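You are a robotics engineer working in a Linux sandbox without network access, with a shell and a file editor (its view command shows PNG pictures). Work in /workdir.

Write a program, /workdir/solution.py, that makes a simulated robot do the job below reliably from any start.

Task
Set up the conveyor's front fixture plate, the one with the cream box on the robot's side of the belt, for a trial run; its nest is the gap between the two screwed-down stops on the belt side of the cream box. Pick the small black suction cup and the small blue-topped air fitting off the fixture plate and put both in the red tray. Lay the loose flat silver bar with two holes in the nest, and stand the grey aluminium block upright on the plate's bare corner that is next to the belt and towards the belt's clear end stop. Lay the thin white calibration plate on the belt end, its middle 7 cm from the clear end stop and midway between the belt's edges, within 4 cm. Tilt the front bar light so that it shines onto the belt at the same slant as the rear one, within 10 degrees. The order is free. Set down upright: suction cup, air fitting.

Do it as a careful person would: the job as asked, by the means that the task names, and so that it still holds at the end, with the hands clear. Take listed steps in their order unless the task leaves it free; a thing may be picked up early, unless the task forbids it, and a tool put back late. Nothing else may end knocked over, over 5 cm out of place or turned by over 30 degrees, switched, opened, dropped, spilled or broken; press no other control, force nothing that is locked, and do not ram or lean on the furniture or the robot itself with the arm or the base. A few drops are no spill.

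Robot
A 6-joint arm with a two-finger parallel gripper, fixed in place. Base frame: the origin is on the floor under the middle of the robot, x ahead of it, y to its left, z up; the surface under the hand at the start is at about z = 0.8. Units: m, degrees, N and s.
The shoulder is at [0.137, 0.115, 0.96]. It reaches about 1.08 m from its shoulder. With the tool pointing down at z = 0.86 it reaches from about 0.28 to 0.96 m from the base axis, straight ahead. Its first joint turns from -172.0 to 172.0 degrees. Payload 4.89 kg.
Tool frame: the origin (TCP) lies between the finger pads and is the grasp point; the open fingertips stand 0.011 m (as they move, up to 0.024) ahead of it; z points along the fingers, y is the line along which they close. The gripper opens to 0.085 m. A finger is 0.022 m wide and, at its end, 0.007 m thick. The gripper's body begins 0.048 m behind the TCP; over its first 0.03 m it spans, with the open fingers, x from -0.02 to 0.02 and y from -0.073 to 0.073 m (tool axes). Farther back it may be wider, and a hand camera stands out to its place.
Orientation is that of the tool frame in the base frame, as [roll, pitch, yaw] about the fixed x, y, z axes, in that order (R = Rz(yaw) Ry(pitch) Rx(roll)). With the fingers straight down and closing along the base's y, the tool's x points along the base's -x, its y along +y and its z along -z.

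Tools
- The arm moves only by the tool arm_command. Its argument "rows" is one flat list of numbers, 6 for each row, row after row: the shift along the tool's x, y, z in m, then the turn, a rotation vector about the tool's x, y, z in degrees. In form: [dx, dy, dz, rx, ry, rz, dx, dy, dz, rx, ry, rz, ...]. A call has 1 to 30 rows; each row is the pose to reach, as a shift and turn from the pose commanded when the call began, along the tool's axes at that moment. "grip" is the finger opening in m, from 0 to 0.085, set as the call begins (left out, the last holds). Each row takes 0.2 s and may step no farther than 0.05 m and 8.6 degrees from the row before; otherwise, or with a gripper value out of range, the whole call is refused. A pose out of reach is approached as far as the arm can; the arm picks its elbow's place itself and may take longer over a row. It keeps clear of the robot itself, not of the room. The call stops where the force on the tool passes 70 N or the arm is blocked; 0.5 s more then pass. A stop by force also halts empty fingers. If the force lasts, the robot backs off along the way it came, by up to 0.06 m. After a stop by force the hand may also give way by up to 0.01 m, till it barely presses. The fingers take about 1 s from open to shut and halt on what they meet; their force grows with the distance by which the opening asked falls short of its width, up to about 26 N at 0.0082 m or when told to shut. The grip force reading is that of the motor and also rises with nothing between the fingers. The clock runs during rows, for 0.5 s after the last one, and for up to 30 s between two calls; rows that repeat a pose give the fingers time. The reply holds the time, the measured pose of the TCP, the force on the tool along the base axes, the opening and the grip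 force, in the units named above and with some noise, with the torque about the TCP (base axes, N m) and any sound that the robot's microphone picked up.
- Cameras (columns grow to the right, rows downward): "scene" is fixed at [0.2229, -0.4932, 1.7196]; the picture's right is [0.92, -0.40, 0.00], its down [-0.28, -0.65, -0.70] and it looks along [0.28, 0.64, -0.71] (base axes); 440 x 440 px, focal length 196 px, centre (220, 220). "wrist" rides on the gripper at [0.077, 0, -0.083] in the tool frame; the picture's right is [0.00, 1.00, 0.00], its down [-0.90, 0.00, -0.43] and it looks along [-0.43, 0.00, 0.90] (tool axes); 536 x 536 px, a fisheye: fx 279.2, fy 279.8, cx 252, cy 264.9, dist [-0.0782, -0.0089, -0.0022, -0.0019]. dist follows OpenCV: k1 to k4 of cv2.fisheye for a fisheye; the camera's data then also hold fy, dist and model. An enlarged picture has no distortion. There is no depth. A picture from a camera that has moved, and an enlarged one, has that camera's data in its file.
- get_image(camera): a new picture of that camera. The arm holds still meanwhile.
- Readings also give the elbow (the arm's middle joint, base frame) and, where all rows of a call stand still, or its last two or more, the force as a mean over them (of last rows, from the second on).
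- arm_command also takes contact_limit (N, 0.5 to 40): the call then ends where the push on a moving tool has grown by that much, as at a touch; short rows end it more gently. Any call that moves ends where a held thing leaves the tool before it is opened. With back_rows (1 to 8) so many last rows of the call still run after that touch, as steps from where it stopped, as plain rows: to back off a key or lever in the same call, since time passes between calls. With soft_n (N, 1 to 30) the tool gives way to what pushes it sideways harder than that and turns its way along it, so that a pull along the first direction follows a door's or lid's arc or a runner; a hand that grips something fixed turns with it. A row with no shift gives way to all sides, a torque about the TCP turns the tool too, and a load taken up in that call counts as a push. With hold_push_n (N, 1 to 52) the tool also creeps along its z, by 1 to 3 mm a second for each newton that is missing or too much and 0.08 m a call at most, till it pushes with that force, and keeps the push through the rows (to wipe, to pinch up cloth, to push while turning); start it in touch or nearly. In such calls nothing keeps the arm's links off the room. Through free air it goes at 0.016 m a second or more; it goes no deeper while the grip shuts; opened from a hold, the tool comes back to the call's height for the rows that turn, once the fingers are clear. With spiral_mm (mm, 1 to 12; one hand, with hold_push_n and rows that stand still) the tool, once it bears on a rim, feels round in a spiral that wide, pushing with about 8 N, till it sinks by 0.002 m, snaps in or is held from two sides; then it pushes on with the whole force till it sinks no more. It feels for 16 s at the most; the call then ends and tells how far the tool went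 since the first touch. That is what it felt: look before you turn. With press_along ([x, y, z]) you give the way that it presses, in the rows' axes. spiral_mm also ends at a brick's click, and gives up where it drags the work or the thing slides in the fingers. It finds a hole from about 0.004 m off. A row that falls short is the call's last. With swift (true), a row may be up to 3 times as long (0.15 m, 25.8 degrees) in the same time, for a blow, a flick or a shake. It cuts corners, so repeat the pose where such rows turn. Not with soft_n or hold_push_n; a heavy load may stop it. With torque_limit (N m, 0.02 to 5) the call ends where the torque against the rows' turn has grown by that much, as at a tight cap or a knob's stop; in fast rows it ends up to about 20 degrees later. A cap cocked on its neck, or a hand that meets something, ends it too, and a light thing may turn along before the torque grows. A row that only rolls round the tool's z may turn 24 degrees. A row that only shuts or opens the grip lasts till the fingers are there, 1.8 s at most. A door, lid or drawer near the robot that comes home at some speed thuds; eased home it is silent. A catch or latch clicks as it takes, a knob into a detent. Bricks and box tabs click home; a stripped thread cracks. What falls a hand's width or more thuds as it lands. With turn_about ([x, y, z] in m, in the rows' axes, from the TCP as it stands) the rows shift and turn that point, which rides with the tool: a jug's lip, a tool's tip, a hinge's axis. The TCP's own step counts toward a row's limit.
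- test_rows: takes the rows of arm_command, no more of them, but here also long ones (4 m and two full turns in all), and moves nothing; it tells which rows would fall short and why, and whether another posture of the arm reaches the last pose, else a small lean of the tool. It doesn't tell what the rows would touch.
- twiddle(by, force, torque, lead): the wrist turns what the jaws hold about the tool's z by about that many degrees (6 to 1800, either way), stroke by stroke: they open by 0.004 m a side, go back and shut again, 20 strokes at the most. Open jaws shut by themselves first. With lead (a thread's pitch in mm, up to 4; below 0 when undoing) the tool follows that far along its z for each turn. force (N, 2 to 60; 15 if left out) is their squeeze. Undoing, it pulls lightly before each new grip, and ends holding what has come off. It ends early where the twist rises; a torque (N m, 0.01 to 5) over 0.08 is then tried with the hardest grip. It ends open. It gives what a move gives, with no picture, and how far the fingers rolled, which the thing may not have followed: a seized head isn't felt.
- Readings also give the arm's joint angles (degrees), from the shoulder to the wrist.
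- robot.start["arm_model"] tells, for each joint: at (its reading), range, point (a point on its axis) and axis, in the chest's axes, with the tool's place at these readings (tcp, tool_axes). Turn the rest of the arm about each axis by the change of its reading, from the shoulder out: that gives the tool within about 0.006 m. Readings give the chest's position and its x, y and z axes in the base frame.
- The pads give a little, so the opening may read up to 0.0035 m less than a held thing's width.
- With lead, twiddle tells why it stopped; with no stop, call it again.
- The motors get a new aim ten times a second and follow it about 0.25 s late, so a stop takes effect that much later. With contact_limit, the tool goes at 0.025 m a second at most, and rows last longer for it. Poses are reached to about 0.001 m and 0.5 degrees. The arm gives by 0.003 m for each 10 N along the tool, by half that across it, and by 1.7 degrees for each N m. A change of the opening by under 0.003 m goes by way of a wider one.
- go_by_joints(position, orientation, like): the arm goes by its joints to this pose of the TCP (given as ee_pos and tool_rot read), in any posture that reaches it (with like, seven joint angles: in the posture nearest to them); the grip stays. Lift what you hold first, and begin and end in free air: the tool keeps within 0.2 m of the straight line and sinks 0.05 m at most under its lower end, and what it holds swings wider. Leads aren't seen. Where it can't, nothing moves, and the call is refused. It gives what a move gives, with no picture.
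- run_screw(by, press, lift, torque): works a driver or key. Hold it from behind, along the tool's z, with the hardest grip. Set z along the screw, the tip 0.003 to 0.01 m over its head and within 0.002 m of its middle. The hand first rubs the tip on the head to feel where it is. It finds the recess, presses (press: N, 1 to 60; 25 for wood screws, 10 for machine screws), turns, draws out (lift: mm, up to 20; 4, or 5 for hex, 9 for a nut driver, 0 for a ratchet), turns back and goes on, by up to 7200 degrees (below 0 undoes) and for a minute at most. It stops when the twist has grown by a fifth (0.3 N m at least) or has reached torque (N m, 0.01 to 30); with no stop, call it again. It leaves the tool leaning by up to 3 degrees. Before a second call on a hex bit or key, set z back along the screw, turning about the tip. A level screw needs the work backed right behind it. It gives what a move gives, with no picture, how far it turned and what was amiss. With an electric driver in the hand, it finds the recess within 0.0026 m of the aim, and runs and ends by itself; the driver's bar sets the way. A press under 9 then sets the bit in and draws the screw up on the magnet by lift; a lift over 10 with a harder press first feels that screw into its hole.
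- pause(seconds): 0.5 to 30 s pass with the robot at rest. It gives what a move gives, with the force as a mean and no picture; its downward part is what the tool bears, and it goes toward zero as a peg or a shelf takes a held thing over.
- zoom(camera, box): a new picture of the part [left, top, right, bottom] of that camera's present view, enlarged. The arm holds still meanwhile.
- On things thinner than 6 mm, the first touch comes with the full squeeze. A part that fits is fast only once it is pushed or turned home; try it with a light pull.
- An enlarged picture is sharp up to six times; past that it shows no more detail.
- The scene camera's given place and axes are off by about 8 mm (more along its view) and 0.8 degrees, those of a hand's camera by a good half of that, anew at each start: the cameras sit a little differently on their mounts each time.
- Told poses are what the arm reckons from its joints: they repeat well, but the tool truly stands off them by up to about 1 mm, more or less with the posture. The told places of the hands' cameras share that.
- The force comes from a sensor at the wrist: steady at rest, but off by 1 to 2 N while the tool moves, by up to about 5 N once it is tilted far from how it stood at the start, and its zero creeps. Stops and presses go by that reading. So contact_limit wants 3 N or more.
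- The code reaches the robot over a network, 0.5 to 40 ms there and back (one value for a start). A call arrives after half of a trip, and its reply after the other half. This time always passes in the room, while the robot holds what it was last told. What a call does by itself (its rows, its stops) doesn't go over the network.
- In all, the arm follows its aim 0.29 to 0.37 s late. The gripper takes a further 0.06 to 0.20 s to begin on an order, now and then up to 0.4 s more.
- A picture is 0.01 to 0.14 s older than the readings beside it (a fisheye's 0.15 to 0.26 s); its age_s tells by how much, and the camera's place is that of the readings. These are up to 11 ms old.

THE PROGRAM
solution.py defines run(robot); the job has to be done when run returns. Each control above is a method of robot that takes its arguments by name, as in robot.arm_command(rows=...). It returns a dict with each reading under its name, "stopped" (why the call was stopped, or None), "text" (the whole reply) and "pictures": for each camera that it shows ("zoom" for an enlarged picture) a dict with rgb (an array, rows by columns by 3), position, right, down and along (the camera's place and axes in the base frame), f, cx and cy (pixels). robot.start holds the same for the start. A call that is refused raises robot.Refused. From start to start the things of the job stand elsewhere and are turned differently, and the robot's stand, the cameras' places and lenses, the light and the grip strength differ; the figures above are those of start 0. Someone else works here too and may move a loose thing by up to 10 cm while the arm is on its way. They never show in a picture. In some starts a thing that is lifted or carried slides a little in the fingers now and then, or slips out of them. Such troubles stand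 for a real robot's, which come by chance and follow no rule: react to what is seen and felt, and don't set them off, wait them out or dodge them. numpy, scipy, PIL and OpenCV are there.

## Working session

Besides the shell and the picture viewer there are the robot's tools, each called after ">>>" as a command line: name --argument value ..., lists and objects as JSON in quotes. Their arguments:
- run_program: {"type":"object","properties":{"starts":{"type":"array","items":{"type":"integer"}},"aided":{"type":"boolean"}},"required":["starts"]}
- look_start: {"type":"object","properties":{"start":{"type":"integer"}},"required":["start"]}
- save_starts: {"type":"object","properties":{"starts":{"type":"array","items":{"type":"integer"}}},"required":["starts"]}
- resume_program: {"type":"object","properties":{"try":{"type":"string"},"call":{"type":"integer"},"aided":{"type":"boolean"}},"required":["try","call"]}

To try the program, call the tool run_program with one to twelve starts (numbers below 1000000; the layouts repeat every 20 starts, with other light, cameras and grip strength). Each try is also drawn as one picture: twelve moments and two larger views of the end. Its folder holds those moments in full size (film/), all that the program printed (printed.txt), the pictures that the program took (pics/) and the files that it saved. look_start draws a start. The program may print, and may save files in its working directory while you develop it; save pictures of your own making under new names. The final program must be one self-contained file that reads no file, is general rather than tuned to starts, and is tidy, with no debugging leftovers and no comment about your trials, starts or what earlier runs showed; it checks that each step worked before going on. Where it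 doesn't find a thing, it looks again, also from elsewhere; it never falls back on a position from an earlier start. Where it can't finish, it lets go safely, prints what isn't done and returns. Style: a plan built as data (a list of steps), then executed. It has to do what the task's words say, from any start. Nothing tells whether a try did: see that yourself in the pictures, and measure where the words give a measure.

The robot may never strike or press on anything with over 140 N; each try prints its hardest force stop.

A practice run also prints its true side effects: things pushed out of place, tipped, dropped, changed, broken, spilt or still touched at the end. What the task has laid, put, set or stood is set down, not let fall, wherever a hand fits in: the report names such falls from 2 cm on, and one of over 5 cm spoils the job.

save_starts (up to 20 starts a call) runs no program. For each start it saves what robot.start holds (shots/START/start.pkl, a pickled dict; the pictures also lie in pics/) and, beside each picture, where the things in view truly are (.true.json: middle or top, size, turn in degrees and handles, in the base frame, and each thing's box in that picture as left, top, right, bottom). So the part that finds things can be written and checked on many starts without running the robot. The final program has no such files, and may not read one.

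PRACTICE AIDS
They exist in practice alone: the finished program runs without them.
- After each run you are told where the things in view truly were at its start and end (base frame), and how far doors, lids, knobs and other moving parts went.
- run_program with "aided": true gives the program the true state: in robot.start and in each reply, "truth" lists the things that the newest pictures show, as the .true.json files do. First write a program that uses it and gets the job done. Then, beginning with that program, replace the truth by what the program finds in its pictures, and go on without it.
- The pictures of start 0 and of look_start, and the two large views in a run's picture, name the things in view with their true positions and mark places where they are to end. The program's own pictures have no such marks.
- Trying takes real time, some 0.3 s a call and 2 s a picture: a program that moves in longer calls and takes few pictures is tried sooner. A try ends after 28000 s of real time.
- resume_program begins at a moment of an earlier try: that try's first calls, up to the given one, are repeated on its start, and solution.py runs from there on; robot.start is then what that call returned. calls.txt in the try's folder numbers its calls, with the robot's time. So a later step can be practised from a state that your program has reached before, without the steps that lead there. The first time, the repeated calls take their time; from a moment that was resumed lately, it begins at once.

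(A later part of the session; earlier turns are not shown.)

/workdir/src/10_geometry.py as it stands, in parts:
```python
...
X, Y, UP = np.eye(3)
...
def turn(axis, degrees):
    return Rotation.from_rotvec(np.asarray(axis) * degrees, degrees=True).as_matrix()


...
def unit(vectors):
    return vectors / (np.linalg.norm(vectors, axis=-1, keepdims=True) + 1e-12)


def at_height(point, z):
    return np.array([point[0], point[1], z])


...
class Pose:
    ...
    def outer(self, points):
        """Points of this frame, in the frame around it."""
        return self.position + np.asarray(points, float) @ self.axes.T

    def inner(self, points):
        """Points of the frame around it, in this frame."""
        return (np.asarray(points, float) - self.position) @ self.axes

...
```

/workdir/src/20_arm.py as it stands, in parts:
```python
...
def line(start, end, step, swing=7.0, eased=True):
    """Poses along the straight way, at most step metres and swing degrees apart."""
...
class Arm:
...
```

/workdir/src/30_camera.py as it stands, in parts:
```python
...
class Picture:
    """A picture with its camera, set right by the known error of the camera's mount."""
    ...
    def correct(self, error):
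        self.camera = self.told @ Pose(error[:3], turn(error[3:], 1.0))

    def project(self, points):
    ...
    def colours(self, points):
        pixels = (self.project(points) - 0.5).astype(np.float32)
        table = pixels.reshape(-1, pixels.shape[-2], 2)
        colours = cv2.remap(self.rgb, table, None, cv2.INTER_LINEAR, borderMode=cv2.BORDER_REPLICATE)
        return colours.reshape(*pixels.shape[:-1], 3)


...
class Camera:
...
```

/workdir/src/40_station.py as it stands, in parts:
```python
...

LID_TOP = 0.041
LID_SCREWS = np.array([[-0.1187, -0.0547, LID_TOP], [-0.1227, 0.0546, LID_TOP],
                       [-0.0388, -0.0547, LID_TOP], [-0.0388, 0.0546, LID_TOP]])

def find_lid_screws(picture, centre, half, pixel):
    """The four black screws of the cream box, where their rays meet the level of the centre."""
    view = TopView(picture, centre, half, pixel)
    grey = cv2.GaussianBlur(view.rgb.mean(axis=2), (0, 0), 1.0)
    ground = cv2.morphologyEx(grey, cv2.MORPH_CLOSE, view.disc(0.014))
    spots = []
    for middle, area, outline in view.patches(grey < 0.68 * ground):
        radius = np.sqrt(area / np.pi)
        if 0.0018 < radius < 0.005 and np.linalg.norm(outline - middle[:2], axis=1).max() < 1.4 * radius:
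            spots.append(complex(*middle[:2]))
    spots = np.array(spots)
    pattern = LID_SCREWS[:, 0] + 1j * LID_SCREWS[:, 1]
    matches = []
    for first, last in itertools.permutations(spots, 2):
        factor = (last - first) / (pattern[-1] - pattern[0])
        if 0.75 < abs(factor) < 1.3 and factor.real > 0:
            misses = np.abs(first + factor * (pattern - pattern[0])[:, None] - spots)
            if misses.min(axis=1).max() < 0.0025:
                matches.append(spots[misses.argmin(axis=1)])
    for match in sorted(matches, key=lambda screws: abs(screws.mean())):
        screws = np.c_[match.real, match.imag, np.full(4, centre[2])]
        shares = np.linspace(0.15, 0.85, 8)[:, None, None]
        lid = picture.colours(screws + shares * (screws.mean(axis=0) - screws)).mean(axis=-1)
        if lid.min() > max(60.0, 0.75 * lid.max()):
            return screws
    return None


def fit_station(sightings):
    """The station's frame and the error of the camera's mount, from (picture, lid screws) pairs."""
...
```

>>> run_program --starts '[0,8,14]' --aided true

```text
start 0: the program ran to its end; ended at 51 s after 29 calls; force stops 0; side effects: none; picture: runs/007_start0/film.png
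truly, at the start (base frame, m): reject tray top [0.405, 0.337, 0.802], turned 168.0 degrees; push-in air fitting middle [0.723, -0.131, 1.06], turned 3.0 degrees; aluminium sample block middle [0.451, 0.008, 0.823], turned 16.0 degrees; front fixture plate corner top [0.73, -0.162, 1.05], turned -90.0 degrees; front bar light middle [0.806, 0.357, 1.113], turned to 5.0 degrees (shut 0.0, open 75.0); spare stop block middle [0.341, -0.117, 0.804], turned -93.0 degrees; dotted calibration plate middle [0.275, -0.2, 0.802], turned -90.0 degrees; belt end top [0.886, -0.205, 1.017], turned -90.0 degrees; front fixture plate middle [0.69, -0.051, 1.0], slid to 0.0 (shut 0.0, open 0.932)
truly, at the end (base frame, m): push-in air fitting middle [0.723, -0.131, 1.06], turned 3.0 degrees; aluminium sample block middle [0.451, 0.008, 0.823], turned 16.0 degrees; front fixture plate corner top [0.73, -0.162, 1.05], turned -90.0 degrees; front bar light middle [0.806, 0.357, 1.113], turned to 5.0 degrees (shut 0.0, open 75.0); spare stop block middle [0.341, -0.117, 0.804], turned -93.0 degrees; dotted calibration plate middle [0.275, -0.2, 0.802], turned -90.0 degrees; belt end top [0.886, -0.205, 1.017], turned -90.0 degrees; circuit board middle [0.934, -0.015, 1.018], turned -89.0 degrees; front fixture plate middle [0.69, -0.051, 1.0], slid to 0.0 (shut 0.0, open 0.932); rear board pusher middle [1.091, -0.042, 1.061], slid to 0.0 (shut 0.0, open 0.092); rear fixture plate middle [1.077, -0.052, 1.004], slid to 0.0 (shut 0.0, open 0.932); rear drag chain bend middle [1.04, -0.085, 0.826], slid to 0.0 (shut 0.0, open 0.468)
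truly, parts that move: front bar light turns from 0 (shut) to 75 (open) degrees: 5 at the start, 5 to 5 on the way, 5 at the end; front fixture plate slides from 0 (shut) to 932 (open) mm: 0 at the start, 0 to 0 on the way, 0 at the end; front drag chain bend slides from 0 (shut) to 468 (open) mm: 0 at the start, 0 to 0 on the way, 0 at the end; rear board pusher slides from 0 (shut) to 92 (open) mm: 0 at the start, 0 to 0 on the way, 0 at the end; rear fixture plate slides from 0 (shut) to 932 (open) mm: 0 at the start, 0 to 0 on the way, 0 at the end; rear bar light turns from 0 (shut) to 75 (open) degrees: 42 at the start, 42 to 42 on the way, 42 at the end; rear drag chain bend slides from 0 (shut) to 468 (open) mm: 0 at the start, 0 to 0 on the way, 0 at the end
rough [ 0.74501042 -0.04082031  1.0425478 ] -0.5173045729542843
[ 0.71433383 -0.0397933   1.19890142] True
[ 0.66631146 -0.01266045  1.22373987] True
[ 0.62565999 -0.03899268  1.22080977] True
[ 0.66421499 -0.06764011  1.22373987] True
[0.66491881 0.01031199 1.18899874] True
fine [ 0.74   -0.0422  1.0496] -0.08 [-0.0019 -0.0008 -0.0088 -0.1818 -0.1041 -0.4546]
ERR [ 0.     -0.0002 -0.0004]
rear0 [0.821 0.356 1.288] True
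rear1 [0.736 0.356 1.24 ] True
end [0.872 0.138 1.232] True
belt0 [ 0.85  -0.232  1.217] True
belt1 [ 0.85  -0.19   1.198] True
# cpu 1.7 pictures 16

start 8: the program crashed; ended at 3 s after 2 calls; force stops 0; side effects: none; picture: runs/007_start8/film.png
truly, at the start (base frame, m): reject tray top [0.311, 0.39, 0.802], turned -90.0 degrees; aluminium sample block middle [0.34, 0.065, 0.823], turned -10.0 degrees; front fixture plate corner top [0.78, -0.112, 1.05], turned -90.0 degrees; front bar light middle [0.856, 0.407, 1.113], turned to 5.0 degrees (shut 0.0, open 75.0); spare stop block middle [0.494, -0.052, 0.804], turned 54.0 degrees; front fixture nest top [0.79, 0.008, 1.052], turned -90.0 degrees; dotted calibration plate middle [0.325, -0.15, 0.802], turned -90.0 degrees; belt end top [0.936, -0.155, 1.017], turned -90.0 degrees
truly, at the end (base frame, m): reject tray top [0.311, 0.39, 0.802], turned -90.0 degrees; push-in air fitting middle [0.754, -0.121, 1.06], turned 139.0 degrees; aluminium sample block middle [0.34, 0.065, 0.823], turned -10.0 degrees; front fixture plate corner top [0.78, -0.112, 1.05], turned -90.0 degrees; front bar light middle [0.856, 0.407, 1.113], turned to 5.0 degrees (shut 0.0, open 75.0); spare stop block middle [0.494, -0.052, 0.804], turned 54.0 degrees; front fixture nest top [0.79, 0.008, 1.052], turned -90.0 degrees; dotted calibration plate middle [0.325, -0.15, 0.802], turned -90.0 degrees; belt end top [0.936, -0.155, 1.017], turned -90.0 degrees; front fixture plate middle [0.74, -0.001, 1.0], slid to 0.0 (shut 0.0, open 0.932)
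truly, parts that move: front bar light turns from 0 (shut) to 75 (open) degrees: 5 at the start, 5 to 5 on the way, 5 at the end; front fixture plate slides from 0 (shut) to 932 (open) mm: 0 at the start, 0 to 0 on the way, 0 at the end
# cpu 0.2 pictures 1
Traceback (most recent call last):
  File "solution.py", line 424, in run
    _run(REC)
    ~~~~^^^^^
  File "solution.py", line 375, in run
    st, _ = fit_station([(pic, sc)]); print('rough', st.position, st.yaw)
            ~~~~~~~~~~~^^^^^^^^^^^^^
  File "solution.py", line 354, in fit_station
    yaw = heading(screws[2] - screws[0])
                  ~~~~~~^^^
TypeError: 'NoneType' object is not subscriptable

start 14: the program ran to its end; ended at 46 s after 26 calls; force stops 0; side effects: none; picture: runs/007_start14/film.png
truly, at the start (base frame, m): reject tray top [0.332, 0.097, 0.802], turned -11.0 degrees; push-in air fitting middle [0.762, -0.288, 1.06], turned 101.0 degrees; aluminium sample block middle [0.376, -0.047, 0.823], turned -6.0 degrees; front fixture plate corner top [0.73, -0.262, 1.05], turned -90.0 degrees; front bar light middle [0.806, 0.257, 1.113], turned to 5.0 degrees (shut 0.0, open 75.0); spare stop block middle [0.361, -0.185, 0.804], turned 93.0 degrees; dotted calibration plate middle [0.275, -0.3, 0.802], turned -90.0 degrees; belt end top [0.886, -0.305, 1.017], turned -90.0 degrees
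truly, at the end (base frame, m): reject tray top [0.332, 0.097, 0.802], turned -11.0 degrees; push-in air fitting middle [0.762, -0.288, 1.06], turned 101.0 degrees; aluminium sample block middle [0.376, -0.047, 0.823], turned -6.0 degrees; front fixture plate corner top [0.73, -0.262, 1.05], turned -90.0 degrees; front bar light middle [0.806, 0.257, 1.113], turned to 5.0 degrees (shut 0.0, open 75.0); spare stop block middle [0.361, -0.185, 0.804], turned 93.0 degrees; dotted calibration plate middle [0.275, -0.3, 0.802], turned -90.0 degrees; belt end top [0.886, -0.305, 1.017], turned -90.0 degrees; circuit board middle [0.934, -0.115, 1.018], turned -89.0 degrees; front fixture plate middle [0.69, -0.151, 1.0], slid to 0.0 (shut 0.0, open 0.932); rear board pusher middle [1.091, -0.142, 1.061], slid to 0.0 (shut 0.0, open 0.092); rear fixture plate middle [1.077, -0.152, 1.004], slid to 0.0 (shut 0.0, open 0.932); rear drag chain bend middle [1.04, -0.185, 0.826], slid to 0.0 (shut 0.0, open 0.468)
truly, parts that move: front bar light turns from 0 (shut) to 75 (open) degrees: 5 at the start, 5 to 5 on the way, 5 at the end; front fixture plate slides from 0 (shut) to 932 (open) mm: 0 at the start, 0 to 0 on the way, 0 at the end; front drag chain bend slides from 0 (shut) to 468 (open) mm: 0 at the start, 0 to 0 on the way, 0 at the end; rear board pusher slides from 0 (shut) to 92 (open) mm: 0 at the start, 0 to 0 on the way, 0 at the end; rear fixture plate slides from 0 (shut) to 932 (open) mm: 0 at the start, 0 to 0 on the way, 0 at the end; rear bar light turns from 0 (shut) to 75 (open) degrees: 42 at the start, 42 to 42 on the way, 42 at the end; front board pusher slides from 0 (shut) to 92 (open) mm: 0 at the start, 0 to 0 on the way, 0 at the end; rear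 drag chain bend slides from 0 (shut) to 468 (open) mm: 0 at the start, 0 to 0 on the way, 0 at the end
rough [ 0.73615551 -0.13390235  1.04915029] 0.28843420666206016
[ 0.70456802 -0.13341135  1.2055039 ] True
[ 0.65696442 -0.10607306  1.22989236] True
[ 0.61605445 -0.13385695  1.22689604] True
[ 0.65584914 -0.16263458  1.22989236] True
[ 0.65545731 -0.08480086  1.19560122] True
fine [ 0.7418 -0.1416  1.0495] 0.31 [-0.0074  0.0037  0.0034 -0.4168  0.263   0.1013]
ERR [ 0.0018  0.0004 -0.0005]
rear0 [0.819 0.258 1.288] True
rear1 [0.734 0.258 1.239] True
end [0.871 0.039 1.232] False
belt0 [ 0.853 -0.33   1.216] True
belt1 [ 0.853 -0.287  1.197] True
# cpu 1.6 pictures 14
```

```bash
cd /workdir && cat > dev/lib.py <<'E'
import glob,pickle,sys
for _f in sorted(glob.glob('/workdir/src/*.py')): exec(compile(open(_f).read(),_f,'exec'))
np.set_printoptions(precision=4,suppress=True,linewidth=170)
class Run:
    def __init__(s,d):
        s.d=d; s.log=pickle.load(open(d+'/log.pkl','rb')); st=s.start=s.log[0][2]
        s.arm=Arm(s); s.cam=Camera(s,s.arm); s.err=np.zeros(6)
    def pic(s,i):
        return Picture(list(s.log[i][2]['pictures'].values())[0],s.cam.mount,s.err)
    def idx(s,tag=''):
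        return [i for i,l in enumerate(s.log) if l[0] in('zoom','get_image') and tag in l[3]]
    def pics(s,tag): return [s.pic(i) for i in s.idx(tag)]
    def truth(s,name,upto=None):
        T=None
        for l in s.log[:None if upto is None else upto+1]:
            for t in l[2].get('truth',[]):
                if t['name']==name: T={**(T or {}),**t}
        return T
    def calib(s,tag='cal'):
        o=np.array(s.truth('belt end')['top'])-[0.886,-0.205,1.017]+[0.74,-0.042,1.05]; s.o=o
        s.S=[(p,find_lid_screws(p,o+LID_SCREWS.mean(0),0.09,0.00025)) for p in s.pics(tag)]
        s.st,s.err=fit_station(s.S); return s
def bgr(p): return np.ascontiguousarray(np.clip(p.rgb,0,255).astype(np.uint8)[...,::-1])
def grid(ims,cols,path='v/a.png',size=None):
    if size: ims=[cv2.resize(i,(size,size),interpolation=cv2.INTER_AREA if size<i.shape[0] else cv2.INTER_CUBIC) for i in ims]
    ims=list(ims)
    while len(ims)%cols: ims.append(np.zeros_like(ims[0]))
    cv2.imwrite(path,np.vstack([np.hstack(ims[i:i+cols]) for i in range(0,len(ims),cols)]))
E
cat > /tmp/t.py <<'E'
import sys; sys.path.insert(0,'dev')
from lib import *
for s in (0,14):
    r=Run(f'runs/007_start{s}'); o=np.array(r.truth('belt end')['top'])-[0.886,-0.205,1.017]+[0.74,-0.042,1.05]
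    S=[(p,find_lid_screws(p,o+LID_SCREWS.mean(0),0.09,0.00025)) for p in r.pics('cal')]
    px=[p.project(sc) for p,sc in S]
    for free in (0,1):
      def res(v):
        pts=v[7:].reshape(4,3); t=[v[:3]/.005,v[3:6]/.5,[v[6]/(0.01 if free else 1e-6)]]
        for (p,_),u in zip(S,px):
            p.correct(v[:6]); c=np.array([p.data['cx'],p.data['cy']]); t.append((((p.project(pts)-c)*(1+v[6])+c)-u).ravel()/.3)
        return np.concatenate(t)
      f=least_squares(res,np.r_[np.zeros(7),(o+LID_SCREWS).ravel()],x_scale='jac')
      print(s,f.x[:7],np.sqrt(np.mean(f.fun[7:]**2))*.3); print((f.x[7:].reshape(4,3)-o).ravel())
    print((f.fun[7:]*.3).reshape(5,8).round(1))
E
python3 /tmp/t.py
```

```text
0 [-0.0029 -0.0013 -0.0068 -0.1493  0.2766 -0.732  -0.    ] 0.2245263660366351
[-0.1179 -0.0545  0.0405 -0.1226  0.0538  0.0405 -0.0388 -0.054   0.0403 -0.0395  0.0543  0.0404]
0 [-0.0029 -0.0013 -0.0068 -0.1532  0.2755 -0.7321 -0.0004] 0.22451124393364216
[-0.1179 -0.0546  0.0405 -0.1226  0.0538  0.0405 -0.0388 -0.054   0.0403 -0.0395  0.0543  0.0404]
[[-0.3 -0.1 -0.4 -0.2 -0.   0.1 -0.3 -0.5]
 [-0.2  0.1 -0.  -0.  -0.   0.2  0.3  0.1]
 [ 0.3  0.   0.3  0.2  0.2  0.1  0.2  0.3]
 [ 0.  -0.1 -0.  -0.1  0.4 -0.3  0.2 -0.3]
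 [-0.2  0.1 -0.1  0.  -0.3  0.2 -0.1  0.4]]
14 [-0.007   0.0039  0.0015 -0.5204  0.117   0.1348  0.    ] 0.4986687586491751
[-0.1171 -0.0554  0.0406 -0.1214  0.0549  0.0403 -0.0366 -0.0552  0.0409 -0.0369  0.055   0.041 ]
14 [-0.007   0.004   0.0014 -0.5032  0.1166  0.142   0.0014] 0.4979830602524581
[-0.117  -0.0554  0.0406 -0.1214  0.0549  0.0404 -0.0366 -0.0552  0.0409 -0.0369  0.0549  0.041 ]
[[ 0.7  0.1  0.9  0.6  0.2  0.1  0.3  0.3]
 [ 1.1 -0.  -1.  -0.   1.1 -0.5 -0.7 -0.5]
 [-0.5 -0.  -0.9 -0.  -0.7 -0.1 -0.9  0.4]
 [ 0.4  0.1 -0.1 -0.1  0.3  0.4 -0.2  0.3]
 [ 0.3 -0.  -0.3 -0.2  0.4 -0.5 -0.2 -0.2]]
```

```bash
cd /workdir && cat >> dev/lib.py <<'E'
def plane(p,st,origin,a,b,na,nb,res,g=0.01,gamma=0.7):
    """columns along a, rows along b (station frame)"""
    origin=np.array(origin,float)
    G=origin+np.arange(na)[None,:,None]*res*a+np.arange(nb)[:,None,None]*res*b
    im=(255*(np.clip(p.colours(st.outer(G)),0,255)/255)**gamma).astype(np.uint8)[...,::-1].copy()
    for i in range(int(na*res/g)+1):
        if i%2==0: cv2.putText(im,f'{(origin+i*g*a)@abs(a)*1000:.0f}',(int(i*g/res)-10,10),0,0.35,(0,255,0))
        for j in range(int(nb*res/g)+1): cv2.circle(im,(round(i*g/res),round(j*g/res)),1,(0,0,255),-1)
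    for j in range(0,int(nb*res/g)+1,2): cv2.putText(im,f'{(origin+j*g*b)@abs(b)*1000:.0f}',(0,int(j*g/res)+4),0,0.35,(0,255,0))
    return im
E
cat > /tmp/t.py <<'E'
import sys; sys.path.insert(0,'dev')
from lib import *
r=Run('runs/007_start0').calib(); st=r.st
e=r.pics('end'); a=r.pics('rear0'); b=r.pics('rear1')
ims=[plane(e[0],st,[0.026,0.31,0.10],X,-UP,500,500,0.00016),plane(e[1],st,[0.204,0.31,0.10],X,-UP,500,500,0.00016),
plane(b[1],st,[0.052,0.29,0.16],Y,-UP,500,500,0.00044),plane(b[0],st,[0.226,0.29,0.16],Y,-UP,500,500,0.00044),
plane(r.pics('belt0')[0],st,[0.0,-0.32,-0.033],Y,X,500,500,0.0006,0.02),plane(r.pics('belt1')[0],st,[0.0,-0.34,-0.033],Y,X,500,500,0.0006,0.02)]
grid(ims,3); print([st.inner(p.camera.position) for p in (e[0],a[0],b[0],r.pics('belt0')[0],r.pics('belt1')[0])])
E
python3 /tmp/t.py
```

```text
[array([0.1123, 0.06  , 0.1777]), array([-0.0411,  0.3958,  0.2456]), array([-0.1275,  0.3951,  0.1807]), array([-0.0022, -0.1924,  0.215 ]), array([ 0.0511, -0.0481,  0.1858])]
```

View /workdir/v/a.png

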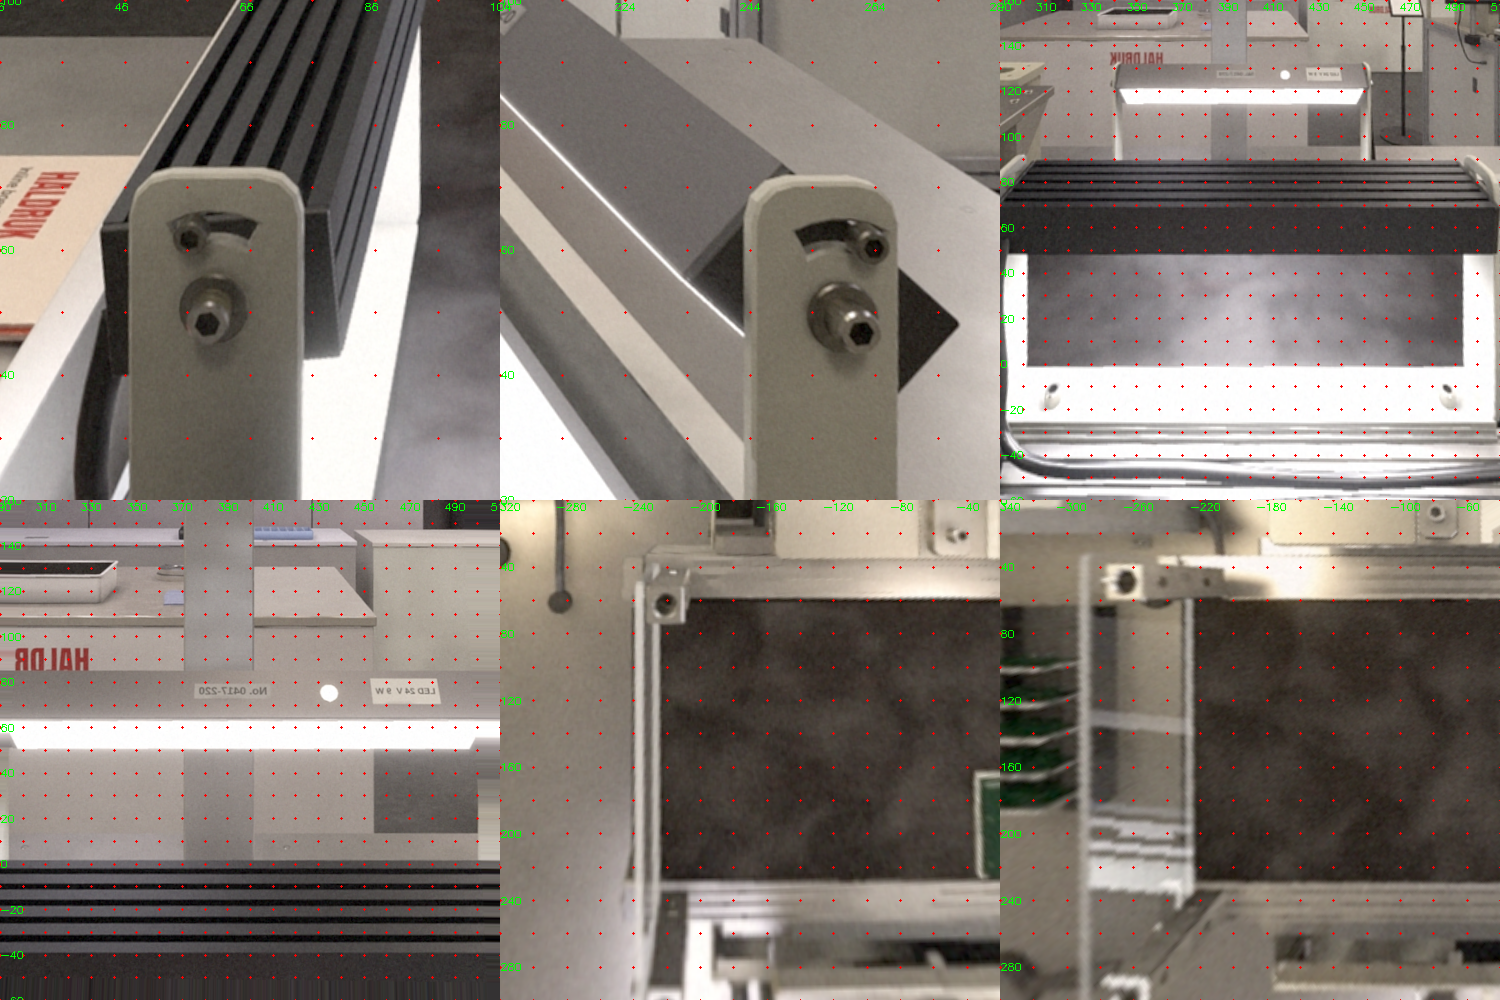

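```bash
cd /workdir
cat > /tmp/t.py <<'E'
import sys; sys.path.insert(0,'dev')
from lib import *
r=Run('runs/007_start0').calib(); st=r.st
P=lambda n: Picture(list(pickle.load(open(f'runs/004_start0/{n}.pkl','rb'))['pictures'].values())[0],r.cam.mount,r.err)
ims=[]
def side(p,c):
    d=unit(at_height(c-p.camera.position,0)); fr=Pose(np.array(c),np.c_[d,np.cross(UP,d),UP])
    print(np.degrees(np.arcsin(unit(p.camera.position-c)[2])))
    return plane(p,fr,[0,0.02,0.035],-Y,-UP,400,500,0.0001,0.005)
p=Picture(pickle.load(open('runs/003_start0/s3.pkl','rb'))['pictures']['zoom'],r.cam.mount,np.zeros(6))
ims=[side(p,np.array([0.723,-0.131,1.05])+[0.004,-0.003,0])]
p=Picture(pickle.load(open('runs/005_start1/b0_0.pkl','rb'))['pictures']['zoom'],r.cam.mount,np.zeros(6))
ims+=[side(P('f3_2'),np.array([0.744,0.007,1.052])),side(P('f0_1'),np.array([0.744,0.007,1.052]))]
a=np.hstack(ims)
b=np.hstack([plane(r.pics('cal')[0],st,[-0.15,-0.09,0.041],Y,X,600,450,0.0003),plane(P('f1'),st,[-0.18,-0.18,0.0],Y,X,600,450,0.0006,0.02)])
cv2.imwrite('v/a.png',np.vstack([a,b]))
E
python3 /tmp/t.py
```

```text
47.249430864658656
63.60557490964882
61.666997626235734
```

View /workdir/v/a.png

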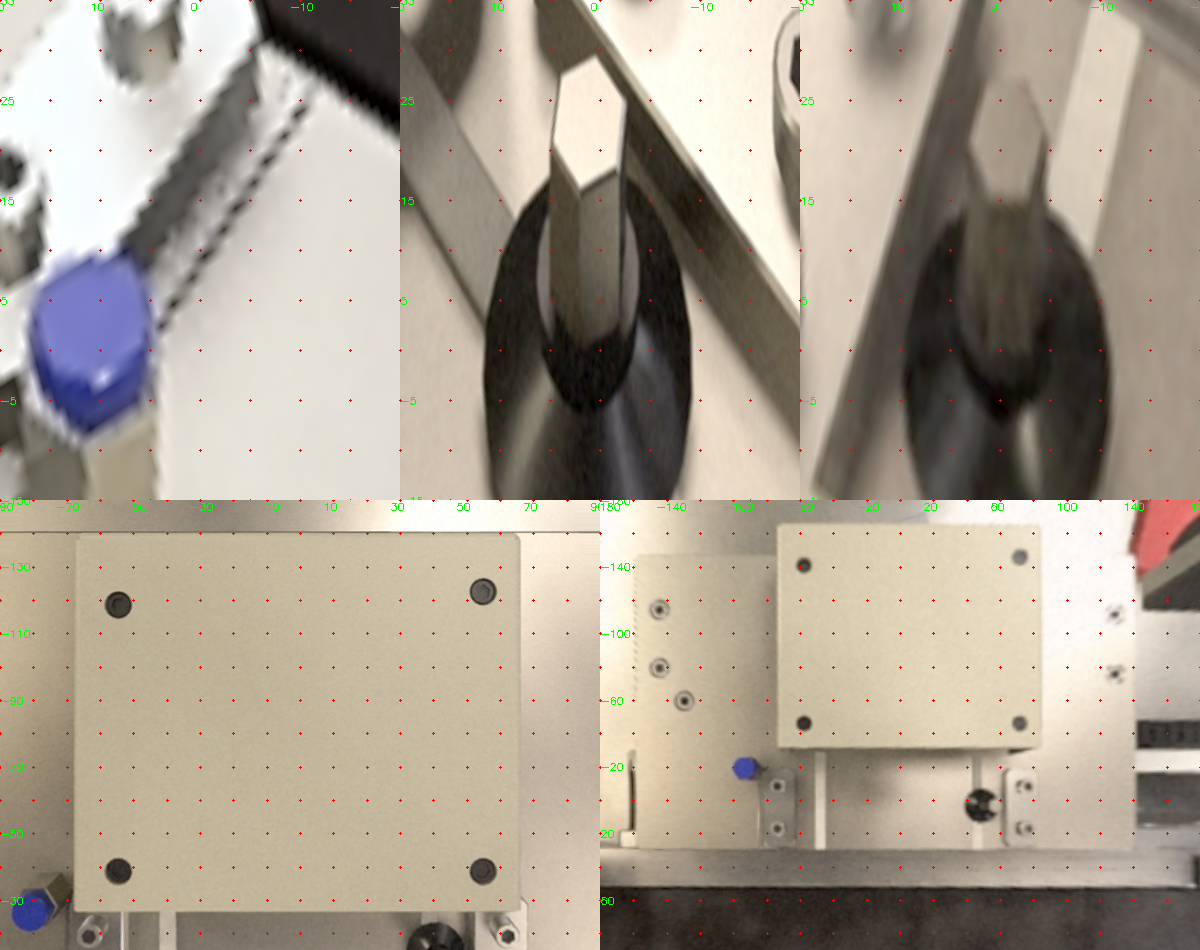

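```bash
cd /workdir
python3 - <<'E'
s=open('src/40_station.py').read()
s=s.replace('''LID_TOP = 0.041
''','''LID_TOP, BELT_TOP, TABLE_TOP = 0.0405, -0.033, -0.25
''')
s=s.replace('''

def find_lid_screws''','''NEST = np.array([0.003, 0.0, 0.0])
BARE_CORNER = np.array([-0.005, -0.123, 0.0])
BELT_MIDDLE, BELT_WIDTH, END_STOP = 0.144, 0.17, -0.226
FRONT_PIVOT, REAR_PIVOT = np.array([0.066, 0.398, 0.063]), np.array([0.244, 0.398, 0.063])
LIGHT_WIDTH, LIGHT_DEPTH = 0.034, 0.022

FIXTURE_PLATE = ((-0.147, -0.158, TABLE_TOP), (0.029, 0.141, 0.0))
CREAM_BOX = ((-0.141, -0.068, 0.0), (-0.027, 0.068, LID_TOP))
BELT = ((0.055, -0.226, TABLE_TOP), (0.233, 1.0, BELT_TOP))
FIXED_PARTS = [
    FIXTURE_PLATE, CREAM_BOX, BELT,
    ((-0.019, -0.081, -0.01), (0.027, -0.061, 0.008)),  # the stops
    ((-0.019, 0.061, -0.01), (0.027, 0.081, 0.008)),
    ((-0.013, -0.076, 0.0), (0.021, -0.066, 0.016)),  # their screw heads
    ((-0.013, 0.066, 0.0), (0.021, 0.076, 0.016)),
    ((0.025, -0.245, TABLE_TOP), (0.058, 1.0, -0.024)),  # the belt's rails
    ((0.228, -0.245, TABLE_TOP), (0.262, 1.0, -0.024)),
    ((0.03, -0.233, TABLE_TOP), (0.26, -0.225, 0.024)),  # the clear end stop and its posts
    ((0.034, -0.226, TABLE_TOP), (0.06, -0.202, 0.036)),
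    ((0.228, -0.226, TABLE_TOP), (0.256, -0.202, 0.036)),
    ((-0.125, -0.24, TABLE_TOP), (0.03, 1.0, -0.03)),  # the fixture's slide and drag chain
    ((0.26, -0.16, TABLE_TOP), (0.44, 0.145, LID_TOP)),  # the rear fixture
    ((-0.25, -0.82, TABLE_TOP), (0.0, -0.42, -0.1)),  # the control desk
]


def find_lid_screws''')
s+='''def fit_belt_end(picture, station):
    """The point where the middle line of the dark belt meets the end stop."""
    offsets = np.arange(0.0, 0.14, 0.0005)
    inside = np.array([BELT_MIDDLE, END_STOP + 0.07, BELT_TOP])

    def edge(way, along):
        points = inside + offsets[:, None, None] * way + np.linspace(-0.04, 0.04, 41)[:, None] * along
        profile = np.median(picture.colours(station.outer(points)).mean(axis=-1), axis=1)
        return offsets[np.argmax(profile > 1.5 * np.median(profile[:80]) + 25.0)]

    near, far, stop = edge(-X, Y), edge(X, Y), edge(-Y, X)
    if abs(near + far - BELT_WIDTH) > 0.015 or stop < 0.04:
        return None
    return station.outer(inside + [(far - near) / 2, -stop, 0.0])


def fit_light(pictures, station, pivot):
    """A bar light's slant towards the belt and its pivot, from the long edges seen from the front."""
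    towards_belt = np.sign(BELT_MIDDLE - pivot[0])
    shifts = np.arange(-0.006, 0.0061, 0.0005)
    slant, shift_x, shift_z = np.meshgrid(np.arange(0.0, 80.0), shifts, shifts, indexing="ij")
    rotor = np.exp(1j * np.radians(towards_belt * slant))
    section = np.array([-1 - 1j, 1 - 1j, 1 + 1j, -1 + 1j])  # the glowing face comes first
    corners = [shift_x + 1j * shift_z + rotor * (LIGHT_WIDTH * c.real + 1j * LIGHT_DEPTH * c.imag) / 2
               for c in section]
    heights = np.arange(-0.06, 0.06, 0.0002)
    curtain = station.outer(pivot + heights[:, None, None] * UP + np.linspace(-0.07, 0.07, 141)[:, None] * Y)
    score = np.zeros(slant.shape)
    for picture in pictures:
        profile = np.log(np.median(picture.colours(curtain).mean(axis=-1), axis=1) + 10.0)
        plain = ndimage.median_filter(profile, 21)
        steps = np.abs(ndimage.gaussian_filter1d(plain, 3.0, order=1))
        strength = steps / (ndimage.maximum_filter1d(steps, 15) + 0.02)
        eye = complex(*(station.inner(picture.camera.position) - pivot)[::2])
        facing = [((eye - a) / (b - a)).imag < 0 for a, b in zip(corners, corners[1:] + corners[:1])]
        for index, corner in enumerate(corners):
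            height = eye.imag - eye.real * (corner - eye).imag / (corner - eye).real
            score += np.interp(height, heights, strength) * (facing[index] | facing[index - 1]) / 3 / len(pictures)
    best = np.unravel_index(np.argmax(score - 2000.0 * (shift_x ** 2 + shift_z ** 2)), score.shape)
    if score[best] < 0.4:
        return None
    return slant[best], station.outer(pivot + [shift_x[best], 0.0, shift_z[best]]), score[best]


'''
open('src/40_station.py','w').write(s)
E
cat > /tmp/t.py <<'E'
import sys; sys.path.insert(0,'dev')
from lib import *
for s in (0,14):
    r=Run(f'runs/007_start{s}').calib(); st=r.st
    a=r.pics('rear0'); b=r.pics('rear1')
    print(fit_belt_end(r.pics('belt0')[0],st)-r.o, fit_belt_end(r.pics('belt0')[1],st)-r.o)
    for k,pv in ((0,REAR_PIVOT),(1,FRONT_PIVOT)):
        for ps in ([a[k],b[k]],[a[k]],[b[k]]):
            f=fit_light(ps,st,pv); print(s,k,len(ps),f and (f[0],f[1]-r.o-pv,f[2]))
E
python3 /tmp/t.py
```

```text
[ 0.1429 -0.2249 -0.0329] [ 0.1434 -0.2249 -0.0329]
0 0 2 (np.float64(42.0), array([-0.0009, -0.0006, -0.0014]), np.float64(0.48234350998233916))
0 0 1 (np.float64(35.0), array([-0.0009, -0.0006,  0.0016]), np.float64(0.6207395106873668))
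0 0 1 (np.float64(41.0), array([-0.0014, -0.0006, -0.0014]), np.float64(0.49224208351258547))
0 1 2 (np.float64(71.0), array([-0.0004, -0.0003, -0.0009]), np.float64(0.6158741638951373))
0 1 1 (np.float64(76.0), array([-0.0009, -0.0003, -0.0004]), np.float64(0.5864607567132636))
0 1 1 (np.float64(6.0), array([ 0.0016, -0.0003, -0.0019]), np.float64(0.7622608182078622))
[ 0.1454 -0.2244 -0.033 ] [ 0.1461 -0.2239 -0.033 ]
14 0 2 (np.float64(42.0), array([ 0.0007,  0.0016, -0.001 ]), np.float64(0.5063224726210092))
14 0 1 (np.float64(36.0), array([-0.0008,  0.0016,  0.003 ]), np.float64(0.6230762911963663))
14 0 1 (np.float64(40.0), array([-0.0023,  0.0016, -0.    ]), np.float64(0.5409255108654386))
14 1 2 (np.float64(70.0), array([ 0.0012,  0.0007, -0.0005]), np.float64(0.5925398845614983))
14 1 1 (np.float64(33.0), array([-0.0018,  0.0007,  0.001 ]), np.float64(0.6147392332205619))
14 1 1 (np.float64(5.0), array([ 0.0017,  0.0007, -0.001 ]), np.float64(0.7500481122775426))
```

```bash
cd /workdir && cat > /tmp/t.py <<'E'
import sys; sys.path.insert(0,'dev')
from lib import *
r=Run(f'runs/007_start0').calib(); st=r.st
a=r.pics('rear0'); b=r.pics('rear1'); ims=[]
for k,pv,ang in ((0,REAR_PIVOT,-42),(1,FRONT_PIVOT,5)):
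    for p in (a[k],b[k]):
        eye=st.inner(p.camera.position)-pv; eye[1]=0; n=np.cross(Y,unit(eye)); n*=np.sign(n[2])
        im=plane(p,st,pv+n*0.03-0.03*Y,Y,-n,350,600,0.0001,1)
        h=np.arange(600)*-0.0001+0.03
        prof=np.median(p.colours(st.outer(pv+h[:,None,None]*n+np.linspace(-.07,.07,141)[:,None]*Y)).mean(-1),1)
        cv2.polylines(im,[np.c_[100+(np.log(prof+10)-3)*90,np.arange(600)].astype(np.int32)],False,(0,255,0))
        for c in ((-1,-1),(1,-1),(1,1),(-1,1)):
            q=turn(Y,-ang)@np.array([c[0]*.017,0,c[1]*.011]); D=np.linalg.norm(eye); hh=q@n*D/(D-q@unit(eye))
            v=int((0.03-hh)/.0001); cv2.line(im,(0,v),(60,v),(0,0,255)); cv2.putText(im,str(c),(0,v-2),0,.4,(0,0,255))
        ims.append(im)
grid(ims,4)
E
python3 /tmp/t.py
```

```text
(no output)
```

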